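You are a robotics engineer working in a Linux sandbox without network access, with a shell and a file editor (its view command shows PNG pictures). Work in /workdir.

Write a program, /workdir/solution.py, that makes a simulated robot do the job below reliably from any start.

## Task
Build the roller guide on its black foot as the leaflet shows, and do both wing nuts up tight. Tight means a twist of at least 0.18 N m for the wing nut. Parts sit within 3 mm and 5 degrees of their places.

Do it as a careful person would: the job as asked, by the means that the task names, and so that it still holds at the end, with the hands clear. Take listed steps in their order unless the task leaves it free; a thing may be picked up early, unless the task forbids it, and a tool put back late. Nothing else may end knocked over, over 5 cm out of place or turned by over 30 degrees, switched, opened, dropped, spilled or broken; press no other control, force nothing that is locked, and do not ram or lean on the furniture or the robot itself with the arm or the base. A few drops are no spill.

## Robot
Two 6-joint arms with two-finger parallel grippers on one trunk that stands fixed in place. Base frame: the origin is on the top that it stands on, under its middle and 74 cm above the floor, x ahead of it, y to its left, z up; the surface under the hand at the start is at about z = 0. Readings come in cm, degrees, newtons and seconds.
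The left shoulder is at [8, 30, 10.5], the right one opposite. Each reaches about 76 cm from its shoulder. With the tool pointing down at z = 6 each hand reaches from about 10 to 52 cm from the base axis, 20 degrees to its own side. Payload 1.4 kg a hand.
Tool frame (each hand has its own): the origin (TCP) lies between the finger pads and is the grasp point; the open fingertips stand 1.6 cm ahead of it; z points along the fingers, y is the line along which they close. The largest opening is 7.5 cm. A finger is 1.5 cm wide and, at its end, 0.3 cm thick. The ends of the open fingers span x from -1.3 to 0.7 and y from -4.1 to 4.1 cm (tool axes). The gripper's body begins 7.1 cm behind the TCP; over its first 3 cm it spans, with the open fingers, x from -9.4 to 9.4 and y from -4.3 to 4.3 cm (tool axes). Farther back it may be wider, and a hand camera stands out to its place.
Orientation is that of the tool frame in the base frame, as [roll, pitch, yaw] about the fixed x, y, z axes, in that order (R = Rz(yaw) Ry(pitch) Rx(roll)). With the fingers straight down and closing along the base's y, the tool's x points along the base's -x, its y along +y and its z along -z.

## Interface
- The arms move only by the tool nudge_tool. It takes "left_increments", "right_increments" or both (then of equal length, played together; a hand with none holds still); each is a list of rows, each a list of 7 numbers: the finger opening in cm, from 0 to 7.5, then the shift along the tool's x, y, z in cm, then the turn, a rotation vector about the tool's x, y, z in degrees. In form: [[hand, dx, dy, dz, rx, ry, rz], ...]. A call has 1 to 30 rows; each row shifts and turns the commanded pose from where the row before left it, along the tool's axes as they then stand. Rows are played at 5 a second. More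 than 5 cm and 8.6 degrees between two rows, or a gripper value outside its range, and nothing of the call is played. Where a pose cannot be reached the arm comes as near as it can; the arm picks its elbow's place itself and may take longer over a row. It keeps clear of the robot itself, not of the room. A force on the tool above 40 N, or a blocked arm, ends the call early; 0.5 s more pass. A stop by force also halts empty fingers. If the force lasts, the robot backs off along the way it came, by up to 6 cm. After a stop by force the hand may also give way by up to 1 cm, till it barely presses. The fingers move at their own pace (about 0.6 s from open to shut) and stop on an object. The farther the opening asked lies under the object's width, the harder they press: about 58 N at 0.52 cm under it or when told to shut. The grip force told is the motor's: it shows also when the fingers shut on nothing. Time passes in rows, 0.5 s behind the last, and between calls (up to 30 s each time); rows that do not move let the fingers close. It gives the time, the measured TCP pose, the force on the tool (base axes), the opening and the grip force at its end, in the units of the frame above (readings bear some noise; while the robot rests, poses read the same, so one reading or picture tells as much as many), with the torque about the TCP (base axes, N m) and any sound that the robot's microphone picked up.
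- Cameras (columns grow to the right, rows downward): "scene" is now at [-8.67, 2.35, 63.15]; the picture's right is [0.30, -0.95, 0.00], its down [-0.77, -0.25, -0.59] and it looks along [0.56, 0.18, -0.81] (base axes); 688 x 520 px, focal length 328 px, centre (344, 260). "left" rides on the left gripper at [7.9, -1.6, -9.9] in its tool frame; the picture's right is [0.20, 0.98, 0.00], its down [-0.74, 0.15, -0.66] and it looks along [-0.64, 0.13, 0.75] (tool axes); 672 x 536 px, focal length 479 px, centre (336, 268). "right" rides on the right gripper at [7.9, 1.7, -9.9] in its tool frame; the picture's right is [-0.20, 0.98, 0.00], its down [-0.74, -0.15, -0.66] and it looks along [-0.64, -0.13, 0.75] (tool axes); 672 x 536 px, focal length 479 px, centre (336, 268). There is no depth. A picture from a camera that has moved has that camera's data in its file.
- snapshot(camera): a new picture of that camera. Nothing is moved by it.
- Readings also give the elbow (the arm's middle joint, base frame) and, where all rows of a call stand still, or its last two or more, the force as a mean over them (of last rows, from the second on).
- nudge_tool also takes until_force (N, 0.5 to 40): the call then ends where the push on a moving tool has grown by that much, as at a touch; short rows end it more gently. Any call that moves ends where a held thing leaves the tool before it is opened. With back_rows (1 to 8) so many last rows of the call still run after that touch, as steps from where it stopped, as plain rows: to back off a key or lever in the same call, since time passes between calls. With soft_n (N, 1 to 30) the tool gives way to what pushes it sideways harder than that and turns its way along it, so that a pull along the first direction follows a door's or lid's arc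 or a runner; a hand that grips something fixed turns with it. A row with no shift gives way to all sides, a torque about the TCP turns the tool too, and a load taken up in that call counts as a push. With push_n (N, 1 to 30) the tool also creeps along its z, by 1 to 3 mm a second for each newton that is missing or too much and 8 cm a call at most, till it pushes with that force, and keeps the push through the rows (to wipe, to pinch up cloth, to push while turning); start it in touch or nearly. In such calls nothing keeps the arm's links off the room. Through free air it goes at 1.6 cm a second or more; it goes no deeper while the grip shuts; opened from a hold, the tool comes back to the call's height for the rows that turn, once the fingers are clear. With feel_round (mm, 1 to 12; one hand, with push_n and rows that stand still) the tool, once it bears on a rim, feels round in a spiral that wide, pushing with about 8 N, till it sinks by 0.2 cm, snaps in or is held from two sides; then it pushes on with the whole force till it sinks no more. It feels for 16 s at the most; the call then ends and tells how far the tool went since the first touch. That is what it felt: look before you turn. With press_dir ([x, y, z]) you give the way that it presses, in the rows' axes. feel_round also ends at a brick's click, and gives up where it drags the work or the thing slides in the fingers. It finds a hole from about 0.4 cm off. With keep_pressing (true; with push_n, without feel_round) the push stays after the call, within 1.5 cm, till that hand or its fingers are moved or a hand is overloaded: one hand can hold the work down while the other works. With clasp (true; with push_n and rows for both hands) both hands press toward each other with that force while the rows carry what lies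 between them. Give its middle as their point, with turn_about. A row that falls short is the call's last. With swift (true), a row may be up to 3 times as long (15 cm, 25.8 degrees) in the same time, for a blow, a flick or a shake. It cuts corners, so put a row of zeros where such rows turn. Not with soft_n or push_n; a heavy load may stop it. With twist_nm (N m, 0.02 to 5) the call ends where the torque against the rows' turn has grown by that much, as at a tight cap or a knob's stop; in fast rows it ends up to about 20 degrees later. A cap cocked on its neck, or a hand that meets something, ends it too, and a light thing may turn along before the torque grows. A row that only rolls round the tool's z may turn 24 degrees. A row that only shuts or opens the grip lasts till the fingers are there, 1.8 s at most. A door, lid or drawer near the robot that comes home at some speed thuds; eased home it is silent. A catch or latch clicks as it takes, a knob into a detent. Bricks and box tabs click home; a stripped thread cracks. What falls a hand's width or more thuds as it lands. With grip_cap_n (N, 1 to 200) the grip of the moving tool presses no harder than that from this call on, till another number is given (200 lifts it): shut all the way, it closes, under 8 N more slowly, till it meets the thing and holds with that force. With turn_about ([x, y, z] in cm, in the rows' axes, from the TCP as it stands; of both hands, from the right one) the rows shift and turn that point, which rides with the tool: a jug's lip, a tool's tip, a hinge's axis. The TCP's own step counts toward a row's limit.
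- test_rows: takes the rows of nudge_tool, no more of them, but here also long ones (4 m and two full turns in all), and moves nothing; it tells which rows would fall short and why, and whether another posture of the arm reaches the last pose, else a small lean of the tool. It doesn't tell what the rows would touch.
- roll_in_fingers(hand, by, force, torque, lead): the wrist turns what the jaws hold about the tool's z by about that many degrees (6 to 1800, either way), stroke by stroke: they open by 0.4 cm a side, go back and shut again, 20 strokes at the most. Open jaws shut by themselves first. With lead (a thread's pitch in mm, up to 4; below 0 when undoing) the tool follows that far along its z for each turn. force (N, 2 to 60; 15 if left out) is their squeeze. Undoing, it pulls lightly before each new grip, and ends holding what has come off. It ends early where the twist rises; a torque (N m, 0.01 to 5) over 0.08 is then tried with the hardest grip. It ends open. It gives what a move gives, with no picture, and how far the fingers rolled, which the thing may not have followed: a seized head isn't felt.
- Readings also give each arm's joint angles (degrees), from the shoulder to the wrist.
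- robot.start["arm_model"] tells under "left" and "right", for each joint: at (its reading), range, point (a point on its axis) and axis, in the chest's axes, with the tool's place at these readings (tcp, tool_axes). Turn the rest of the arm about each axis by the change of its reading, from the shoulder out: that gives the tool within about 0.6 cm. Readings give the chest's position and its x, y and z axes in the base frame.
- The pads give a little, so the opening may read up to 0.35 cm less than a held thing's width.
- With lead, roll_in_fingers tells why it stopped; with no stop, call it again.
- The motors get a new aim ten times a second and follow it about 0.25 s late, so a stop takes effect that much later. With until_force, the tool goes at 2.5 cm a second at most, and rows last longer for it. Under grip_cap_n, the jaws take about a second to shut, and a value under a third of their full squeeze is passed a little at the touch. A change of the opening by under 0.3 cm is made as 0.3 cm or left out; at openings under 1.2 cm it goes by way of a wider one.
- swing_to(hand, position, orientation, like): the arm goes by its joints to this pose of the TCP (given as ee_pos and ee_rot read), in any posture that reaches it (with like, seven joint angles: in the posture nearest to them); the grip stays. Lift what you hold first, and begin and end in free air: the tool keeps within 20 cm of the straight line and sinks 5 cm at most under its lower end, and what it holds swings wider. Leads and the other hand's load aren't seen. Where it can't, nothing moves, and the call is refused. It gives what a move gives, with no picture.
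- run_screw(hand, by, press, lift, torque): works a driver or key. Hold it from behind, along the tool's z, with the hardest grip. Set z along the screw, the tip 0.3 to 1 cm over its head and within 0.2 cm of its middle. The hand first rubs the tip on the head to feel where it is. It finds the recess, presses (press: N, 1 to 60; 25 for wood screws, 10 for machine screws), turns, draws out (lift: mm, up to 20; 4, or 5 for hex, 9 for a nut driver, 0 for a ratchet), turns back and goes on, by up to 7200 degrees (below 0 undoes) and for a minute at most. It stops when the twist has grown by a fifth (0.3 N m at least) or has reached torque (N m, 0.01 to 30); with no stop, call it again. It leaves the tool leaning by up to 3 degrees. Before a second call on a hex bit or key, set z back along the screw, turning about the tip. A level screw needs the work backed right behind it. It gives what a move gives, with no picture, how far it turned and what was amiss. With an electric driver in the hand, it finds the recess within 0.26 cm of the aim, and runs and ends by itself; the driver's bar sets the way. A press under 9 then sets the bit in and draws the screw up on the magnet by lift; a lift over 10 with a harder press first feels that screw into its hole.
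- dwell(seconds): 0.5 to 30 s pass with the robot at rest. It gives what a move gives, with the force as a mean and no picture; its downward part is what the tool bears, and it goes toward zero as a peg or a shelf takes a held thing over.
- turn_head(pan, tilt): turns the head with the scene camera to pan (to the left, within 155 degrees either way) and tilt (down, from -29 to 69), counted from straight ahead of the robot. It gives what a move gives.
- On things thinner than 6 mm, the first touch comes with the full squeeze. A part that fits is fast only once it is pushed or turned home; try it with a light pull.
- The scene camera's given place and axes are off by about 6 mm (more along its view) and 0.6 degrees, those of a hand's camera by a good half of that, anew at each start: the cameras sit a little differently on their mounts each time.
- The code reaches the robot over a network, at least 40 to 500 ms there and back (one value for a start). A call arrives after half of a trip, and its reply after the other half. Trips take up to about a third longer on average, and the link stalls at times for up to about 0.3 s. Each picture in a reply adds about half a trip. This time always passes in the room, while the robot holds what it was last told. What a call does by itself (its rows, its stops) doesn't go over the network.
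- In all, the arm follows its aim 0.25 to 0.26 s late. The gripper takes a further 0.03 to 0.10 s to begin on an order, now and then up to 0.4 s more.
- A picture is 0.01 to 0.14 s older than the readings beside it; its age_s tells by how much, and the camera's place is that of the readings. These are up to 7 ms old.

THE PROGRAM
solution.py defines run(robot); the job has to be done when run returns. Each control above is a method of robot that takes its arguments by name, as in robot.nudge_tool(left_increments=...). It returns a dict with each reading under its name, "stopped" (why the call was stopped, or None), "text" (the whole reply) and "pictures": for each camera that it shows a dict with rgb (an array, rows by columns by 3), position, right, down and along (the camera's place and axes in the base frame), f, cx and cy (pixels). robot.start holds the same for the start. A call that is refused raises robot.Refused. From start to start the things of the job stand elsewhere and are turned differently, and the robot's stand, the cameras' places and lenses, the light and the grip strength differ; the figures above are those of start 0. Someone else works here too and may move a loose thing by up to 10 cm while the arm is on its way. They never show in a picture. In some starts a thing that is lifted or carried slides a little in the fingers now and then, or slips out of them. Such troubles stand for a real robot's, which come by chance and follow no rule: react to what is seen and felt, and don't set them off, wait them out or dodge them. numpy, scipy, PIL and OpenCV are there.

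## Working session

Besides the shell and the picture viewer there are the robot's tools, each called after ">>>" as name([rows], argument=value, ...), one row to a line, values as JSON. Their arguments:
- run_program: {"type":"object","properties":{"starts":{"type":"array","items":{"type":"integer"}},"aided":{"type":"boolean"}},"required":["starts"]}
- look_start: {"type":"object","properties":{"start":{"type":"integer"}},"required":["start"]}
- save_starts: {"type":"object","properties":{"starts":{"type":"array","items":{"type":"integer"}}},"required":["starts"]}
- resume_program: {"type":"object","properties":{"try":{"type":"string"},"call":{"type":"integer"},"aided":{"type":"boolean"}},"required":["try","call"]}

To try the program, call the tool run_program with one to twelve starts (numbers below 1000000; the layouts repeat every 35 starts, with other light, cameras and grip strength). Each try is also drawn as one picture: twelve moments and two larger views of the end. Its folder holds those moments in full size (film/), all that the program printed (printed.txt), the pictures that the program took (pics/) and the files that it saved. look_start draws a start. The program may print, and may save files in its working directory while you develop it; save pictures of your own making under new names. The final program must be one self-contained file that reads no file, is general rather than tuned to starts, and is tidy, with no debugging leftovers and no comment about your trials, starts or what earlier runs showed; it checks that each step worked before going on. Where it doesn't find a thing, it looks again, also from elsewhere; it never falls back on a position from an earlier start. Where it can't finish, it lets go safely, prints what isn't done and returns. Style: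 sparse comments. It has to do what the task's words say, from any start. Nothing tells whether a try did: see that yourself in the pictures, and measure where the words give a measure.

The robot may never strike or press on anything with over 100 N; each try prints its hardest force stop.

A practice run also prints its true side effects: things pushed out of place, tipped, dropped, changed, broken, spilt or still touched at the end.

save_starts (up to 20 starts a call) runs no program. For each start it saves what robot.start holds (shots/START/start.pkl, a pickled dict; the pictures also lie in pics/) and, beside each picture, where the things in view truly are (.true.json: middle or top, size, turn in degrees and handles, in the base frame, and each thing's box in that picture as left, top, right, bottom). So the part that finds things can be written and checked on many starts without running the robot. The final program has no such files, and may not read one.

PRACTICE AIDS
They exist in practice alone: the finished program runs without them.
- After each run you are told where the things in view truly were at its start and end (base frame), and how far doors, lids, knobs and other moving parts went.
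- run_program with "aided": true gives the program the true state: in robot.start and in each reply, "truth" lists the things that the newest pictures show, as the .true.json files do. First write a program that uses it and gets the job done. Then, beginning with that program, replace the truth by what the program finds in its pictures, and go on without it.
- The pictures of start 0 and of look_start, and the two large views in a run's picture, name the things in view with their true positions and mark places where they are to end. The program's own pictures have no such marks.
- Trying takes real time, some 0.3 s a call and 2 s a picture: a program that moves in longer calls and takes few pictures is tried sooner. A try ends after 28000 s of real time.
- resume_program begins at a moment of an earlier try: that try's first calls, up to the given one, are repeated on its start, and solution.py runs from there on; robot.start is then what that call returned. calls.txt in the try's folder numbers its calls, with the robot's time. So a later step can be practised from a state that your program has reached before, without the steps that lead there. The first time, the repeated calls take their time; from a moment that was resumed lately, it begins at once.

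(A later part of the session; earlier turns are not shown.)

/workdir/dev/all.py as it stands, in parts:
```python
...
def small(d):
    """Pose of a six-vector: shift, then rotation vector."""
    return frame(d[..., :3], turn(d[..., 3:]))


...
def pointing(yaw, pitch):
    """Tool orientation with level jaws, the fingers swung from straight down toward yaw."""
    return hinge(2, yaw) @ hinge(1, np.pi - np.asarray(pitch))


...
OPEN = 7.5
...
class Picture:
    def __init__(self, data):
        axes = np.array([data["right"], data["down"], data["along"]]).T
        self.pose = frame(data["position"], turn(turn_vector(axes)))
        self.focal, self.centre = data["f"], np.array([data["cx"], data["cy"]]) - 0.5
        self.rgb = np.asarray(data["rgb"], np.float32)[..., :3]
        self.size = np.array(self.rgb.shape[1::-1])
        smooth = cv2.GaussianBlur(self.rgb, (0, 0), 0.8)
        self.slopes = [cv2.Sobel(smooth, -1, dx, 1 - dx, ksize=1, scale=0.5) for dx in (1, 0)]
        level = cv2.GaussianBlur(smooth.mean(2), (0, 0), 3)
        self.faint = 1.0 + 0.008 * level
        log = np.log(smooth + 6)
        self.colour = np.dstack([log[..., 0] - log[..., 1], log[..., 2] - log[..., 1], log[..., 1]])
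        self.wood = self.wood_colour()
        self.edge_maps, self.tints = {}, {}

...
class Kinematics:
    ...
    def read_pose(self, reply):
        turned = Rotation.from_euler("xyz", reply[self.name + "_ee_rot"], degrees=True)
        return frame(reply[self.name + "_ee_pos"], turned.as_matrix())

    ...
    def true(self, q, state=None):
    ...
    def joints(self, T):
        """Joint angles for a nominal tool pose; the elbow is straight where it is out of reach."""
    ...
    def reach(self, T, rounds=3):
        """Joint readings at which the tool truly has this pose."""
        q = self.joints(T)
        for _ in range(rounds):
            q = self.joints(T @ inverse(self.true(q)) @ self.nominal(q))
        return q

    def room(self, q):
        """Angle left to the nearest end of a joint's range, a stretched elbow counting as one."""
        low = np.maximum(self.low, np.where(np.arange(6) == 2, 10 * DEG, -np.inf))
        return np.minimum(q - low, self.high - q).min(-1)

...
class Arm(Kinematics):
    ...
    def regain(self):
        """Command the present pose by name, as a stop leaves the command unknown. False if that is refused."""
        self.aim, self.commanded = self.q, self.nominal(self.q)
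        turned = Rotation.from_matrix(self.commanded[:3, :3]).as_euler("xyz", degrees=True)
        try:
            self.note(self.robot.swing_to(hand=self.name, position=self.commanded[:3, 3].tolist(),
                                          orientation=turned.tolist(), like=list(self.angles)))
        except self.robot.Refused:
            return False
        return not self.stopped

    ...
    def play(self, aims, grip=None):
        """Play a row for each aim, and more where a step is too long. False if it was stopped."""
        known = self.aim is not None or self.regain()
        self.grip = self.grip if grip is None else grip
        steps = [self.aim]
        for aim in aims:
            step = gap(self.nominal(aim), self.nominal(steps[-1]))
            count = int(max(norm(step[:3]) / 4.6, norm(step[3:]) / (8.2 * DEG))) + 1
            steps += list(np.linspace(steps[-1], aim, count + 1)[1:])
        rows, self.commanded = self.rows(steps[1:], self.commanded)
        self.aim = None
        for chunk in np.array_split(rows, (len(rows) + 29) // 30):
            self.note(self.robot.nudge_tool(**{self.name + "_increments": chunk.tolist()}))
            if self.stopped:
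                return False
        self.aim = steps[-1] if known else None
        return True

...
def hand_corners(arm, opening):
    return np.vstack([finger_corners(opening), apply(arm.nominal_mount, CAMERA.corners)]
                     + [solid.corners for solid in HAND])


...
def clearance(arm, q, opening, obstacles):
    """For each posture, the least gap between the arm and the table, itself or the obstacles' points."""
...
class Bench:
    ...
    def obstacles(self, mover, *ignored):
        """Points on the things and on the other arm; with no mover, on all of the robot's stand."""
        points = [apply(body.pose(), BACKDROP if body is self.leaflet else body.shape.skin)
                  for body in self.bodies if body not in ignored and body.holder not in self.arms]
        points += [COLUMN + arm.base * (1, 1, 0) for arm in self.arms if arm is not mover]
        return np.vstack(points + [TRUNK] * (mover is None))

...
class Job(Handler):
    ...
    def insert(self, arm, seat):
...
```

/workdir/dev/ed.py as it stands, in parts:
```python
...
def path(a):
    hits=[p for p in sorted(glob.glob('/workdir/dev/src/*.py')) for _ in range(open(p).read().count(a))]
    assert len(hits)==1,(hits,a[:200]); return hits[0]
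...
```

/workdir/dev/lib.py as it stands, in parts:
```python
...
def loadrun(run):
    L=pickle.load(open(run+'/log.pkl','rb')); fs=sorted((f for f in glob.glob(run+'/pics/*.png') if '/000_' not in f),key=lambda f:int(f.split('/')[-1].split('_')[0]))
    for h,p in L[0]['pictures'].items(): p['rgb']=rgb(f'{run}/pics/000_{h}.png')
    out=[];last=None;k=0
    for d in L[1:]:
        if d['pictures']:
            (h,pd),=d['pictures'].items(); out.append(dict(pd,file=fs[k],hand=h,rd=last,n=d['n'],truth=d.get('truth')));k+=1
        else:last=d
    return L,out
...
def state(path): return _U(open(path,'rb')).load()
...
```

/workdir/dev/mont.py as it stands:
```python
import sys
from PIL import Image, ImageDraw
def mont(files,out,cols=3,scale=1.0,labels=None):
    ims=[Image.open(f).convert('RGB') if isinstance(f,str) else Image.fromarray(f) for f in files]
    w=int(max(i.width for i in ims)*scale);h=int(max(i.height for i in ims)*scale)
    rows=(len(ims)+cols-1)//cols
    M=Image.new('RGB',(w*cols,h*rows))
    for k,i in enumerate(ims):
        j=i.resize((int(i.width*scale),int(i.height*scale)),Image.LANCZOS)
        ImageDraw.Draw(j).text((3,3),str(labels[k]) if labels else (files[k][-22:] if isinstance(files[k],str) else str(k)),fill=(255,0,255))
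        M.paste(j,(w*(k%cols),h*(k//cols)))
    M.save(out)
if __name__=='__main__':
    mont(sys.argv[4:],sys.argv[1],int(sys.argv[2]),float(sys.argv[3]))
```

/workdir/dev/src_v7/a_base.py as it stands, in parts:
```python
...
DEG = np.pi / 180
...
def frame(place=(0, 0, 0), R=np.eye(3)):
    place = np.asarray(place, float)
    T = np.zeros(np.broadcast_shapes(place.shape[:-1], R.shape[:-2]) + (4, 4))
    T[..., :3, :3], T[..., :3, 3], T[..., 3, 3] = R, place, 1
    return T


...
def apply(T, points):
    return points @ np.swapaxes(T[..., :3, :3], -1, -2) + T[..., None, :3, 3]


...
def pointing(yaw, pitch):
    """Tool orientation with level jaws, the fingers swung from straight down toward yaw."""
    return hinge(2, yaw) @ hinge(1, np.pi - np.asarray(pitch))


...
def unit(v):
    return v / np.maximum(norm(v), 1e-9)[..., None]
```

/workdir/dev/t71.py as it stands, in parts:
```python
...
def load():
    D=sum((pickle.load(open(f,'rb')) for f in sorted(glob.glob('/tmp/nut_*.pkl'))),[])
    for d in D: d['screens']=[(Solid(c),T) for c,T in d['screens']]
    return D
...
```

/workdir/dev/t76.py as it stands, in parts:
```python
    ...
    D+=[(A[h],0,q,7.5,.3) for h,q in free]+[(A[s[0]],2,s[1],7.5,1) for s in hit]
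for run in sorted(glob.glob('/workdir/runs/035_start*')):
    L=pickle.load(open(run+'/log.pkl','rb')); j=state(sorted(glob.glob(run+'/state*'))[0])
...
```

```bash
cd /workdir/dev; export OMP_NUM_THREADS=1; cat src/a_base.py | sed -n 1,122p | grep -E "^def |^class |^[A-Z]" | tr '\n' ';'; cat > /tmp/q8.py <<'E'
import sys,re; sys.path.insert(0,'/workdir/dev')
from lib import *
j=state('/workdir/runs/035_start29/'+sorted(f.split('/')[-1] for f in glob.glob('/workdir/runs/035_start29/state*'))[-1])
print(j.arms[0].low/DEG,j.arms[0].high/DEG)
for place in [(12,-37,0),(9,-38,0),(5,-40,0),(14,-43,0),(13,-30,0),(-2,-30,0)]:
  place=np.array(place,float)
  for arm in j.arms:
    bearing = np.arctan2(*(place - arm.base)[1::-1])
    yaw, pitch, distance = np.array(list(itertools.product((0, 45, -45, 80, -80,120,-120,150,-150,180), (10, 0, 25, 40, 55, -15, -30,-45), (24, 20, 29, 36)))).T
    sight = unit(arm.nominal_mount[:3, 2] + 0.3 * Z + 0.1 * X)
    q = arm.reach(frame(place) @ pointing(bearing + yaw * DEG, pitch * DEG) @ frame(-arm.nominal_mount[:3, 3] - np.outer(distance, sight)))
    free = (arm.room(q) > 4 * DEG) & (apply(arm.true(q), hand_corners(arm, OPEN))[..., 2].min(1) > 8.5)
    space = np.zeros(len(q)); space[free] = clearance(arm, q[free], OPEN, j.obstacles(arm))
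    k=space>1.6; print(place,arm.name,k.sum(),np.c_[yaw,pitch,distance][k][:12].tolist())
E
python /tmp/q8.py
```

```text
Lengths are in cm and angles in radians. Poses are 4 x 4 matrices in the base frame. One Kalman;DEG = np.pi / 180;X, Y, Z = np.eye(3);class Setback(Exception):;class Lost(Setback):;def turn(vector):;def turn_vector(R):;def frame(place=(0, 0, 0), R=np.eye(3)):;def hinge(axis, angle):;def inverse(T):;def small(d):;def gap(A, B):;def apply(T, points):;def standing(x, y, z=0.0, yaw=0.0):;def raised(T, height):;def heading(T):;def tool_yaw(T):;def tool_pitch(T):;def nearest_twin(T, like):;def lean(T):;def pointing(yaw, pitch):;def wrap(angle, period=2 * np.pi):;def norm(v):;def unit(v):;[-172.997  -87.99   -11.755  -74.257  -78.    -118.   ] [148.003 118.01  161.245 101.743  78.    118.   ]
[ 12. -37.   0.] left 2 [[0, 40, 36], [-45, 40, 36]]
[ 12. -37.   0.] right 0 []
[  9. -38.   0.] left 1 [[-45, 40, 36]]
[  9. -38.   0.] right 0 []
[  5. -40.   0.] left 0 []
[  5. -40.   0.] right 0 []
[ 14. -43.   0.] left 0 []
[ 14. -43.   0.] right 14 [[0, 0, 24], [45, 0, 24], [45, -15, 24], [-45, 10, 24], [-45, 0, 24], [-45, -15, 24], [80, 10, 24], [80, 0, 24], [80, -15, 24], [-80, 10, 24], [-80, 0, 24], [-80, -15, 24]]
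[ 13. -30.   0.] left 3 [[0, 25, 36], [0, 40, 36], [-45, 40, 36]]
[ 13. -30.   0.] right 0 []
[ -2. -30.   0.] left 1 [[-45, 40, 36]]
[ -2. -30.   0.] right 0 []
```

```bash
cd /workdir/dev; export OMP_NUM_THREADS=1; cat > /tmp/q9.py <<'E'
import sys,re; sys.path.insert(0,'/workdir/dev')
from lib import *
for run in sorted(glob.glob('/workdir/runs/035_start*')):
    L=pickle.load(open(run+'/log.pkl','rb')); j=state(sorted(glob.glob(run+'/state*'))[0])
    B={a.name:a for a in j.arms}; U=np.repeat([1,DEG],3); C={}; E=[]
    for d in L:
        for h in B:
            rows=d['kw'].get(h+'_increments')
            if d['call']=='swing_to' and d['kw']['hand']==h: C[h]=frame(d['kw']['position'],Rotation.from_euler('xyz',d['kw']['orientation'],degrees=True).as_matrix())
            if rows is None or h not in C or d['call']!='nudge_tool': continue
            for r in rows: C[h]=C[h]@small(np.array(r[1:])*U)
            if len(rows)>8 and not np.any(np.array(rows)[-2:,1:]) and B[h].read_pose(d)[2,3]>9: E.append(np.r_[np.abs(B[h].joints(C[h])-B[h].joints(B[h].read_pose(d))).max()/DEG,d['n']])
    E=np.array(E); print(run[-11:],np.percentile(E[:,0],[50,90,99,100]).round(2),E[E[:,0]>1.3][:8].round(1).tolist())
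E
python /tmp/q9.py
```

```text
035_start11 [0.71 1.06 1.43 1.48] [[1.4, 260.0], [1.5, 386.0], [1.3, 696.0]]
035_start13 [0.64 0.93 1.57 1.84] [[1.8, 298.0]]
035_start27 [0.8  1.19 1.28 1.3 ] []
035_start28 [0.79 1.2  2.43 2.55] [[2.5, 80.0], [1.4, 218.0], [2.2, 324.0]]
035_start29 [0.75 1.1  1.48 1.64] [[1.3, 67.0], [1.3, 270.0], [1.4, 292.0], [1.6, 302.0], [1.5, 722.0], [1.5, 776.0]]
035_start31 [ 0.77  1.39  1.65 51.95] [[1.6, 251.0], [1.5, 362.0], [1.5, 562.0], [51.9, 739.0], [1.4, 785.0], [1.6, 791.0], [1.3, 806.0], [1.3, 811.0]]
035_start47 [0.77 0.99 1.18 1.21] []
035_start50 [0.67 0.9  1.15 1.17] []
035_start52 [0.73 1.11 1.74 1.86] [[1.6, 70.0], [1.5, 278.0], [1.9, 405.0]]
035_start56 [0.74 1.01 1.25 1.29] []
/035_start6 [0.64 0.96 1.17 1.22] []
035_start68 [0.8  0.99 1.18 1.2 ] []
```

```bash
cd /workdir; wc -l dev/src/*.py; cat dev/build.sh; cat dev/src/a_base.py dev/src/b_shapes.py
```

```text
   122 dev/src/a_base.py
   156 dev/src/b_shapes.py
   323 dev/src/c_belief.py
   118 dev/src/d_arm.py
   144 dev/src/e_motion.py
    77 dev/src/f_view.py
   123 dev/src/g_space.py
   212 dev/src/h_spot.py
   163 dev/src/i_plan.py
   307 dev/src/j_bench.py
   626 dev/src/k_job.py
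  2371 total
#!/bin/bash
# build.sh [extra.py ...]: development build with the harness
cd /workdir; cat dev/src/*.py dev/debug.py "$@" dev/harness.py > solution.py; python -m py_compile solution.py
"""Builds the roller guide on its foot and tightens both wing nuts.

Lengths are in cm and angles in radians. Poses are 4 x 4 matrices in the base frame. One Kalman
filter holds the arms' kinematic errors, the hand cameras' mounts and the pose of every thing; it
is fed by fitting the things' outlines to the hand cameras' pictures.
"""
import contextlib
import itertools
from collections import namedtuple

import cv2
import numpy as np
from scipy.spatial import ConvexHull, KDTree
from scipy.spatial.transform import Rotation

DEG = np.pi / 180
X, Y, Z = np.eye(3)


class Setback(Exception):
    """A step did not work and may be tried again."""


class Lost(Setback):
    """A thing is not where it was thought to be."""


# ---------------------------------------------------------------- poses

def turn(vector):
    vector = np.asarray(vector, float)
    return Rotation.from_rotvec(vector.reshape(-1, 3)).as_matrix().reshape(vector.shape + (3,))


def turn_vector(R):
    return Rotation.from_matrix(R.reshape(-1, 3, 3)).as_rotvec().reshape(R.shape[:-1])


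def frame(place=(0, 0, 0), R=np.eye(3)):
    place = np.asarray(place, float)
    T = np.zeros(np.broadcast_shapes(place.shape[:-1], R.shape[:-2]) + (4, 4))
    T[..., :3, :3], T[..., :3, 3], T[..., 3, 3] = R, place, 1
    return T


def hinge(axis, angle):
    """Pose that turns about coordinate axis 0, 1 or 2."""
    i, j = (axis + 1) % 3, (axis + 2) % 3
    T = np.zeros(np.shape(angle) + (4, 4)) + np.eye(4)
    T[..., i, i] = T[..., j, j] = np.cos(angle)
    T[..., j, i], T[..., i, j] = np.sin(angle), -np.sin(angle)
    return T


def inverse(T):
    R = np.swapaxes(T[..., :3, :3], -1, -2)
    return frame(-(R @ T[..., :3, 3:])[..., 0], R)


def small(d):
    """Pose of a six-vector: shift, then rotation vector."""
    return frame(d[..., :3], turn(d[..., 3:]))


def gap(A, B):
    """The six-vector d with A = B @ small(d)."""
    D = inverse(B) @ A
    return np.concatenate([D[..., :3, 3], turn_vector(D[..., :3, :3])], -1)


def apply(T, points):
    return points @ np.swapaxes(T[..., :3, :3], -1, -2) + T[..., None, :3, 3]


def standing(x, y, z=0.0, yaw=0.0):
    return frame((x, y, z)) @ hinge(2, yaw)


def raised(T, height):
    return frame(np.multiply.outer(height, Z)) @ T


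def heading(T):
    return np.arctan2(T[..., 1, 0], T[..., 0, 0])


def tool_yaw(T):
    """The yaw of a tool with level jaws, as pointing takes it."""
    return np.arctan2(-T[..., 0, 1], T[..., 1, 1])


def tool_pitch(T):
    """How far the fingers of a tool with level jaws are swung from straight down."""
    return np.arctan2(-T[..., 2, 0], -T[..., 2, 2])


def nearest_twin(T, like):
    """Of a pose and the one turned by half a turn, the one more like another."""
    return T if T[:3, 0] @ like[:3, 0] > 0 else T @ hinge(2, np.pi)


def lean(T):
    return np.arccos(np.clip(T[..., 2, 2], -1, 1))


def pointing(yaw, pitch):
    """Tool orientation with level jaws, the fingers swung from straight down toward yaw."""
    return hinge(2, yaw) @ hinge(1, np.pi - np.asarray(pitch))


def wrap(angle, period=2 * np.pi):
    return (angle + period / 2) % period - period / 2


def norm(v):
    return np.linalg.norm(v, axis=-1)


def unit(v):
    return v / np.maximum(norm(v), 1e-9)[..., None]


# ---------------------------------------------------------------- shapes

class Solid:
    """A convex solid."""

    def __init__(self, *corners):
        self.corners = np.vstack(corners).astype(float)
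        self.hull = ConvexHull(self.corners)
        self.planes = np.unique(self.hull.equations.round(5), axis=0)

    def distance(self, points):
        return (points @ self.planes[:, :3].T + self.planes[:, 3]).max(-1)

    def hides(self, points, eye, grow=-0.04):
        """Whether the solid lies between the eye and each point."""
        at_eye = self.planes[:, :3] @ eye + self.planes[:, 3] - grow
        rate = (points - eye) @ self.planes[:, :3].T
        crossing = -at_eye / np.where(np.abs(rate) < 1e-9, 1e-9, rate)
        enter = np.where(rate < 0, crossing, 0).max(1)
        return enter < np.where(rate >= 0, crossing, 1).min(1).clip(max=1)

    def edges(self):
        """Each edge as its two ends and the normals of its two faces."""
        hull = self.hull
        for face, others in enumerate(hull.neighbors):
            for k, other in enumerate(others):
                normals = hull.equations[[face, other], :3]
                if other > face and normals[0] @ normals[1] < 0.9999:
                    yield (*self.corners[np.delete(hull.simplices[face], k)], *normals)

    def skin(self, spacing):
        """Points spread over the surface."""
        points = []
        for a, b, c in self.corners[self.hull.simplices]:
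            n = int(max(norm(b - a), norm(c - a), norm(c - b)) / spacing * 1.5) + 1
            u, v = np.array([(i, j) for i in range(n + 1) for j in range(n + 1 - i)]).T / n
            points.append(a + np.outer(u, b - a) + np.outer(v, c - a))
        points = np.vstack(points)
        return points[np.unique((points / spacing).round(), axis=0, return_index=True)[1]]


def circle(radius, z, x=0.0, y=0.0, sides=32):
    a = np.arange(sides) * 2 * np.pi / sides
    return np.c_[x + radius * np.cos(a), y + radius * np.sin(a), np.full(sides, z)]


def rod(radius, low, high, x=0.0, y=0.0, chamfer=0.0, sides=32):
    rings = [(radius, low + chamfer), (radius, high - chamfer)]
    if chamfer:
        rings += [(radius - chamfer, low), (radius - chamfer, high)]
    return Solid(*(circle(r, z, x, y, sides) for r, z in rings))


def slab(length, width, low, high, corner=0.3):
    ring = circle(corner, 0, sides=16) @ turn(np.pi / 16 * Z) / np.cos(np.pi / 16)
    ring += np.sign(ring) * (length / 2 - corner, width / 2 - corner, 0)
    return Solid(ring + low * Z, ring + high * Z)


def box(xs, ys, zs):
    return Solid(list(itertools.product(xs, ys, zs)))


class Shape:
    """Convex solids plus rims, each as (circle, 1, -1 or 0 as it faces up, down or outward)."""

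    def __init__(self, solids, rims=(), step=0.25, spacing=0.4):
        self.solids = solids
        self.corners = np.vstack([s.corners for s in solids])
        self.middle = (self.corners.min(0) + self.corners.max(0)) / 2
        self.radius = norm(self.corners - self.middle).max()
        self.skin = np.vstack([s.skin(spacing) for s in solids])
        pieces = [(*edge, 0) for s in solids for edge in s.edges()]
        for ring, side in rims:
            for a, b in zip(ring, np.roll(ring, -1, 0)):
                out = unit(np.cross(b - a, Z))
                pieces.append((a, b, side * Z, out, 1) if side else (a, b, out, np.sign(a[2] - self.middle[2]) * Z, 1))
        rows = []
        for a, b, n, m, rim in pieces:
            count = int(norm(b - a) / step) + 1
            rows += [np.r_[a + (b - a) * (i + 0.5) / count, (b - a) / count, n, m, rim]
                     for i in range(count)]
        rows = np.array(rows)
        self.points, self.spans, self.left, self.right = np.split(rows[:, :12], 4, 1)
        self.rim = rows[:, 12] > 0
        self.sharp = ((self.left * self.right).sum(1) < 0.5) & ~self.rim

    def outline(self, eye):
        """The edges seen from an eye: points, spans, outward directions, how plain, and which are borders."""
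        sight = unit(eye - self.points)
        left, right = (sight * self.left).sum(1), (sight * self.right).sum(1)
        border = (left * right < 0) & ~self.rim
        shown = border | (self.sharp & (left > 0) & (right > 0)) | (self.rim & (left > 0.2))
        for solid in self.solids:
            shown[shown] = ~solid.hides(self.points[shown], eye)
        outward = np.where(self.rim[:, None], -self.right, self.left + self.right)
        plain = np.where(border | self.rim, 1.0, 0.4)
        return self.points[shown], self.spans[shown], outward[shown], plain[shown], border[shown]


def tube(radius, height, chamfer, bands=()):
    return Shape([rod(radius, 0, height, chamfer=chamfer, sides=40)], [(circle(radius, z), 0) for z in bands])


def wing(side):
    profile = [(0.7, 0.02), (0.48, 0.88), (0.91, 1.61), (1.36, 1.68), (1.6, 1.45), (1.41, 0.65)]
    return Solid([(side * x, y, z) for x, z in profile for y in (-0.15, 0.15)])


def leaflet(depth):
    """The leaflet's corners, from the middle of its lower edge, and their copies that far behind."""
    return [(x + back, y, z) for x, z in ((0, 0), (15.3, 26.4)) for y in (-21.4, 21.4) for back in (0, depth)]


def finger(side, opening):
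    """A finger's solids, from sections: z, the back and front x, the inner y and the outer ones."""
    sections = [(1.45, -0.48, 0.57, 0.01, 0.25, 0.28), (0.55, -1.38, 0.57, 0.01, 0.05, 0.45),
                (-1.25, -2.95, 0.58, 0.09, 0.1, 0.76), (-4.68, -5.83, 0.59, 0.3, 1.2, 2.19),
                (-5.6, -8.8, 0.6, 0.3, 2.7, 2.6), (-7.1, -8.8, 0.6, 0.3, 2.7, 2.6)]
    rings = [[(x, side * (opening / 2 + y), z) for x, y in
              ((back, inner), (front, inner), (back, outer_back), (front, outer_front))]
             for z, back, front, inner, outer_back, outer_front in sections]
    return [Solid(a, b) for a, b in zip(rings, rings[1:])]


OPEN = 7.5
FOOT_TOP, STUD_TOP = 1.6, 6.7
SOCKETS, STUDS = (-3.6, 0.0, 3.6), (-6.3, 6.3)
STAND_HOLES, BOARD_PEGS, TRAY_PEGS = (-4.5, 0.0, 4.5), (-5.0, 0.0, 5.0), (-2.5, 2.5)

SHAPES = {
    "foot": Shape(
        [slab(18, 8, 0, FOOT_TOP, 0.5)]
        + [rod(0.3, FOOT_TOP - 0.2, STUD_TOP, x, chamfer=0.1, sides=20) for x in STUDS],
        [(circle(r, FOOT_TOP, x, sides=24), 1) for x in SOCKETS for r in (0.44, 0.75)]
        + [(circle(0.35, FOOT_TOP, x, y, 12), 1) for x in (-7.9, 7.9) for y in (-2.9, 2.9)], 0.4),
    "axle": tube(0.4, 5.4, 0.1),
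    "washer": tube(1.192, 0.3, 0.05),
    "bush": tube(0.7, 2.8, 0.08),
    "roller": tube(1.6, 2.6, 0.075, (0.3, 2.3)),
    "spacer": tube(0.65, 3.2, 0.04),
    "rail": Shape(
        [slab(14.8, 3.8, 0, 0.3), slab(14.4, 3.0, 0.1, 1.2, 0.6)],
        [(circle(0.45, 1.2, x, sides=20), 1) for x in SOCKETS]
        + [(circle(0.35, 1.2, x, sides=20), 1) for x in STUDS], 0.4),
    "nut": Shape([Solid(circle(0.72, 0), circle(0.58, 0.9)), wing(1), wing(-1)],
                 [(circle(0.33, 0.9, sides=20), 1)], 0.15, 0.3),
    "stand": Shape([slab(14, 4.4, 0, 2.2, 0.4)], step=0.5, spacing=0.7),
    "board": Shape([slab(15, 12, 0, 0.8)] + [rod(0.75, 0.6, 1.7, x, -3, sides=16) for x in BOARD_PEGS]
                   + [rod(0.28, 0.6, 1.8, x, 3, sides=12) for x in BOARD_PEGS], step=0.5, spacing=0.7),
    "tray": Shape([slab(10, 4.4, 0, 0.8)] + [rod(0.22, 0.6, 1.8, x, sides=12) for x in TRAY_PEGS],
                  step=0.5, spacing=0.7),
    "leaflet": Shape([Solid(leaflet(0.2))], step=1.0, spacing=1.2),
    "jaws": Shape(finger(-1, OPEN)[:3] + finger(1, OPEN)[:3], step=0.1),
}
FINGERS = {side: finger(side, 0) for side in (-1, 1)}
```

```bash
cd /workdir; cat dev/src/d_arm.py dev/src/e_motion.py
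```

```text
# ---------------------------------------------------------------- arms

JOINT_AXES = (2, 1, 1, 1, 0, 2)
FRICTION_LAG = np.array([0.3, 0.62, 0.65, 0.62, 0.58, 0.42]) * DEG
BACKLASH = np.array([0.07, 0.04, 0.04, 0.06, 0.06, 0.08]) * DEG
STIFFNESS = np.array([8000, 8000, 8000, 1000, 1000, 1000])  # N cm for each radian
HIGH = np.array([0, -32, 78, 99, 0, 0]) * DEG
PARKED = np.array([115, 10, 60, 90, 0, 0]) * DEG
MOUNT_ERROR = np.array([0.25, 0.25, 0.4, 0.35 * DEG, 0.35 * DEG, 0.35 * DEG])


def link_errors():
    sigmas = np.tile([0.03, 0.03, 0.03, 0.1 * DEG, 0.1 * DEG, 0.1 * DEG], (6, 1))
    sigmas[0] = 1.0, 1.0, 0.7, 0.4 * DEG, 0.4 * DEG, 0
    sigmas[range(6), np.add(JOINT_AXES, 3)] = np.array([1.0, 1.0, 1.5, 3.0, 1.5, 4.0]) * DEG
    return sigmas.ravel()


class Kinematics:
    """One arm, its joints counted from the upright stretched posture, and its estimated errors."""

    def __init__(self, start, name, belief):
        self.name, self.belief, self.shyness = name, belief, 0.5
        model = start["arm_model"][name]
        used = [i for i, axis in enumerate(model["axis"]) if any(axis)]
        chest = np.array(start["chest position"])
        points, axes = np.array(model["point"])[used] + chest, np.array(model["axis"])[used]
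        tool = frame(model["tcp"] + chest, turn(turn_vector(np.array(model["tool_axes"]).T)))
        points[4] = points[5] = points[4] + axes[4] * ((points[5] - points[4]) @ axes[4])
        self.base = points[0]
        shoulder = points[1] - points[0]
        lengths = norm(np.diff(points, axis=0))[1:]
        self.links = np.array([self.base, (norm(shoulder[:2]), 0, shoulder[2]), *np.outer(lengths, Z),
                               -apply(inverse(tool), points[4:5])[0]])
        now = self.joints(tool)
        signs = np.sign([T[:3, k] @ axis for T, k, axis in zip(self.chain(now), JOINT_AXES, axes)])
        ends = (np.array(model["range"])[used].T - np.array(model["at"])[used]) * DEG * signs + now
        self.low, self.high = ends.min(0), ends.max(0)
        self.low[4], self.high[4] = -78 * DEG, 78 * DEG
        self.errors = belief.add(link_errors())
        self.sag = belief.add(np.array([0.3, 0.4, 0.3, 0.3]) * DEG)
        self.lash = belief.add(BACKLASH)
        self.mount = belief.add(MOUNT_ERROR)
        self.nominal_mount = inverse(self.read_pose(start)) @ Picture(start["pictures"][name]).pose

    def read_pose(self, reply):
        turned = Rotation.from_euler("xyz", reply[self.name + "_ee_rot"], degrees=True)
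        return frame(reply[self.name + "_ee_pos"], turned.as_matrix())

    def chain(self, q, errors=None):
        """Poses of the six joints and of the tool."""
        poses, T = [], np.eye(4)
        for i, axis in enumerate(JOINT_AXES):
            T = T @ frame(self.links[i])
            if errors is not None:
                T = T @ errors[..., i, :, :]
            T = T @ hinge(axis, q[..., i])
            poses.append(T)
        return poses + [T @ frame(self.links[6])]

    def nominal(self, q):
        return self.chain(q)[-1]

    def true(self, q, state=None):
        state = self.belief.mean if state is None else state
        upper, fore, wrist = np.moveaxis(np.cumsum(q[..., 1:4], -1), -1, 0)
        loads = np.stack([np.sin(upper) + np.sin(fore), np.sin(fore) + 0.3 * np.sin(wrist),
                          np.sin(wrist) * np.cos(q[..., 4]), np.cos(wrist) * np.sin(q[..., 4])], -1)
        bent = np.pad(state[..., self.sag] * loads, [(0, 0)] * (max(q.ndim, state.ndim) - 1) + [(1, 1)])
        errors = small(state[..., self.errors].reshape(state.shape[:-1] + (6, 6)))
        return self.chain(q + bent + state[..., self.lash], errors)[-1]

    def camera_mount(self, state=None):
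        state = self.belief.mean if state is None else state
        return self.nominal_mount @ small(state[..., self.mount])

    def joints(self, T):
        """Joint angles for a nominal tool pose; the elbow is straight where it is out of reach."""
        R = T[..., :3, :3]
        wrist = T[..., :3, 3] - R @ self.links[6] - self.base
        azimuth = np.arctan2(wrist[..., 1], wrist[..., 0])
        M = hinge(2, -azimuth)[..., :3, :3] @ R
        slope = np.arctan2(M[..., 0, 2], M[..., 2, 2]) % (2 * np.pi)
        a, b, c = self.links[2:5, 2]
        out = norm(wrist[..., :2]) - self.links[1, 0] - c * np.sin(slope)
        up = wrist[..., 2] - self.links[1, 2] - c * np.cos(slope)
        elbow = np.arccos(np.clip((out ** 2 + up ** 2 - a * a - b * b) / (2 * a * b), -1, 1))
        shoulder = np.arctan2(out, up) - np.arctan2(b * np.sin(elbow), a + b * np.cos(elbow))
        return np.stack([azimuth, shoulder, elbow, slope - shoulder - elbow,
                         np.arcsin(np.clip(-M[..., 1, 2], -1, 1)),
                         np.arctan2(M[..., 1, 0], M[..., 1, 1])], -1)

    def reach(self, T, rounds=3):
        """Joint readings at which the tool truly has this pose."""
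        q = self.joints(T)
        for _ in range(rounds):
            q = self.joints(T @ inverse(self.true(q)) @ self.nominal(q))
        return q

    def room(self, q):
        """Angle left to the nearest end of a joint's range, a stretched elbow counting as one."""
        low = np.maximum(self.low, np.where(np.arange(6) == 2, 10 * DEG, -np.inf))
        return np.minimum(q - low, self.high - q).min(-1)

    def rates(self, q, points):
        """Where points of the tool are, and how they move with each joint."""
        places = apply(self.true(q + np.vstack([np.zeros(6), 1e-4 * np.eye(6)])), points)
        return places[0], np.moveaxis(places[1:] - places[0], 0, -1) / 1e-4

    def lowered(self, q, points, height):
        """The posture in which the shoulder alone has brought points of the tool to a height."""
        q = q.copy()
        for _ in range(2):
            places, rates = self.rates(q, points)
            q[1] += (height - places[:, 2].mean()) / rates[:, 2, 1].mean()
        return q


class Arm(Kinematics):
    """Moves one arm, keeping track of its measured joints (q) and its commanded ones (aim)."""

    def __init__(self, robot, name, belief):
        super().__init__(robot.start, name, belief)
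        self.robot, self.grip = robot, OPEN
        self.load = self.aim = self.commanded = None
        self.q = self.joints(self.read_pose(robot.start))
        self.note(robot.start)

    def note(self, reply):
        before, self.q = self.q, self.joints(self.read_pose(reply))
        self.belief.fade(self.lash, np.exp(-np.abs(self.q - before) / (3 * DEG)), BACKLASH)
        self.opening = reply[self.name + "_width"]
        self.force = np.array(reply.get(self.name + "_mean force", reply[self.name + "_contact_force"]))
        self.torque = np.array(reply[self.name + "_wrist_torque"])
        self.angles = reply[self.name + "_joint angles"]
        short = next((key for key in reply if "out of reach" in key), None)
        self.stopped = reply["stopped"] or short
        self.shyness = min(self.shyness + 0.3 * bool(short), 1.4)

    def pose(self, state=None):
        return self.true(self.q, state)

    def regain(self):
        """Command the present pose by name, as a stop leaves the command unknown. False if that is refused."""
        self.aim, self.commanded = self.q, self.nominal(self.q)
        turned = Rotation.from_matrix(self.commanded[:3, :3]).as_euler("xyz", degrees=True)
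        try:
            self.note(self.robot.swing_to(hand=self.name, position=self.commanded[:3, 3].tolist(),
                                          orientation=turned.tolist(), like=list(self.angles)))
        except self.robot.Refused:
            return False
        return not self.stopped

    def relax(self):
        """Command the present posture, so that the arm pushes on nothing."""
        self.play([self.q])

    def rows(self, aims, commanded):
        """The rows that lead from a commanded pose through some postures, and the pose that they end at."""
        rows, units = [], np.repeat([1, DEG], 3)
        for pose in self.nominal(np.array(aims)):
            # The robot takes two decimals; what is rounded off goes into the next row.
            rows.append(np.r_[self.grip, gap(pose, commanded) / units].round(2))
            commanded = commanded @ small(rows[-1][1:] * units)
        return np.array(rows), commanded

    def play(self, aims, grip=None):
        """Play a row for each aim, and more where a step is too long. False if it was stopped."""
        known = self.aim is not None or self.regain()
        self.grip = self.grip if grip is None else grip
        steps = [self.aim]
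        for aim in aims:
            step = gap(self.nominal(aim), self.nominal(steps[-1]))
            count = int(max(norm(step[:3]) / 4.6, norm(step[3:]) / (8.2 * DEG))) + 1
            steps += list(np.linspace(steps[-1], aim, count + 1)[1:])
        rows, self.commanded = self.rows(steps[1:], self.commanded)
        self.aim = None
        for chunk in np.array_split(rows, (len(rows) + 29) // 30):
            self.note(self.robot.nudge_tool(**{self.name + "_increments": chunk.tolist()}))
            if self.stopped:
                return False
        self.aim = steps[-1] if known else None
        return True

    def parked(self):
        return abs(self.q[0]) > PARKED[0] - 5 * DEG

    def permits(self, start, end):
        """Whether the robot would let the arm go between two postures. A parked arm cannot tell and says yes."""
        if self.parked() or self.aim is None:
            return True
        ends = [np.r_[q[0], HIGH[1:]] for q in (self.q, start)]
        path = np.vstack([(self.q + ends[0]) / 2, np.linspace(*ends, 4), (ends[1] + start) / 2,
                          np.linspace(start, end, 7) + FRICTION_LAG * np.tanh((end - start) / DEG)])
        reply = self.robot.test_rows(**{self.name + "_increments": self.rows(path, self.commanded)[0].tolist()})
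        say('   ask', reply["text"][:60])
        return "fall short" not in reply["text"]

    def set_grip(self, grip):
        return self.play([self.q if self.aim is None else self.aim], grip)

    def lead(self, path):
        """The aims that make the joints run along a path in spite of their friction."""
        earlier = np.vstack([self.q] * 3 + [path])[:len(path)]
        return path + FRICTION_LAG * np.tanh((path - earlier) / (0.2 * DEG))

    def paced(self, path, pace):
        """A path cut into rows of at most so many cm, easing in and out."""
        path = np.vstack([self.q, path])
        steps = gap(self.nominal(path[1:]), self.nominal(path[:-1]))
        rows = np.max([norm(steps[:, :3]) / pace, norm(steps[:, 3:]) / (7 * DEG),
                       np.abs(np.diff(path[:, 1:3], axis=0)).max(1) / (5 * DEG)], 0)
        times = np.r_[0, np.cumsum(rows + 1e-9)]
        speeds = np.ones(int(times[-1]) + 3)
        speeds[[0, -2, -1]] = 0.5, 0.6, 0.25
        marks = np.cumsum(speeds) / speeds.sum() * times[-1]
        return np.stack([np.interp(marks, times, joint) for joint in path.T], 1)

    def follow(self, path, pace, grip=None):
        """Go along a path and come to rest."""
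        aims = self.lead(self.paced(path, pace))
        return self.play([*aims, aims[-1], aims[-1]], grip)

    def line(self, *poses):
        """The joint path that takes the tool straight from pose to pose."""
        points = []
        for a, b in zip((self.pose(), *poses), poses):
            points.append(a @ small(np.outer(np.linspace(0, 1, 9)[1:], gap(b, a))))
        return self.reach(np.concatenate(points))

    def edge_to(self, q, ways=np.array([1, 1, 1, -1, 1, 1])):
        """Bring joints to their places with a run-up, each its own way, so that their lag is known."""
        run_up, lead = ways * DEG, ways * FRICTION_LAG
        return self.play([q - run_up - lead] * 2 + [q - share * run_up + lead for share in (0.6, 0.3, 0.1, 0, 0)])

    def aim_at(self, points, goals, tolerance):
        """Work the wrist till the shoulder alone would bring points of the tool down on their goals."""
        used = slice(3, 5 if len(points) == 1 else 6)
        for attempt in range(8):
            places, rates = self.rates(self.lowered(self.q, points, goals[0, 2]), points)
            both = np.concatenate([rates, (goals - places)[..., None]], -1)
            both = (both - both[:, :, 1:2] * both[:, 2:] / both[:, 2:, 1:2])[:, :2]
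            rates, miss = both[..., :6], both[..., 6]
            say('   aim', miss.ravel() * 10)
            if norm(miss).max() < tolerance * (1 + attempt / 8):
                break
            step = np.zeros(6)
            step[used] = np.linalg.lstsq(np.vstack(rates)[:, used], miss.ravel(), rcond=None)[0]
            step[np.abs(step) * np.linalg.norm(rates, axis=1).max(0) < 0.6 * tolerance] = 0
            self.edge_to(self.q + step.clip(-4 * DEG, 4 * DEG), np.sign(step))

    def pushing(self, path, point, force):
        """How far the aims must lie beyond a path for a point of the tool to push with a force."""
        places = apply(self.true(path[:, None] + np.vstack([np.zeros(6), 1e-4 * np.eye(6)])), point[None])[..., 0, :]
        return ((places[:, 1:] - places[:, :1]) @ force[..., None])[..., 0] / 1e-4 / STIFFNESS

    def stir(self, q, point, sideways):
        """Press a point of the tool lightly down while a sideways force goes round once."""
        forces = np.vstack([circle(sideways, 0, sides=8)[np.arange(10) % 8], np.zeros((2, 3))]) - 3 * Z
        self.play(q + FRICTION_LAG * np.eye(6)[1] + self.pushing(q[None], point, forces))
```

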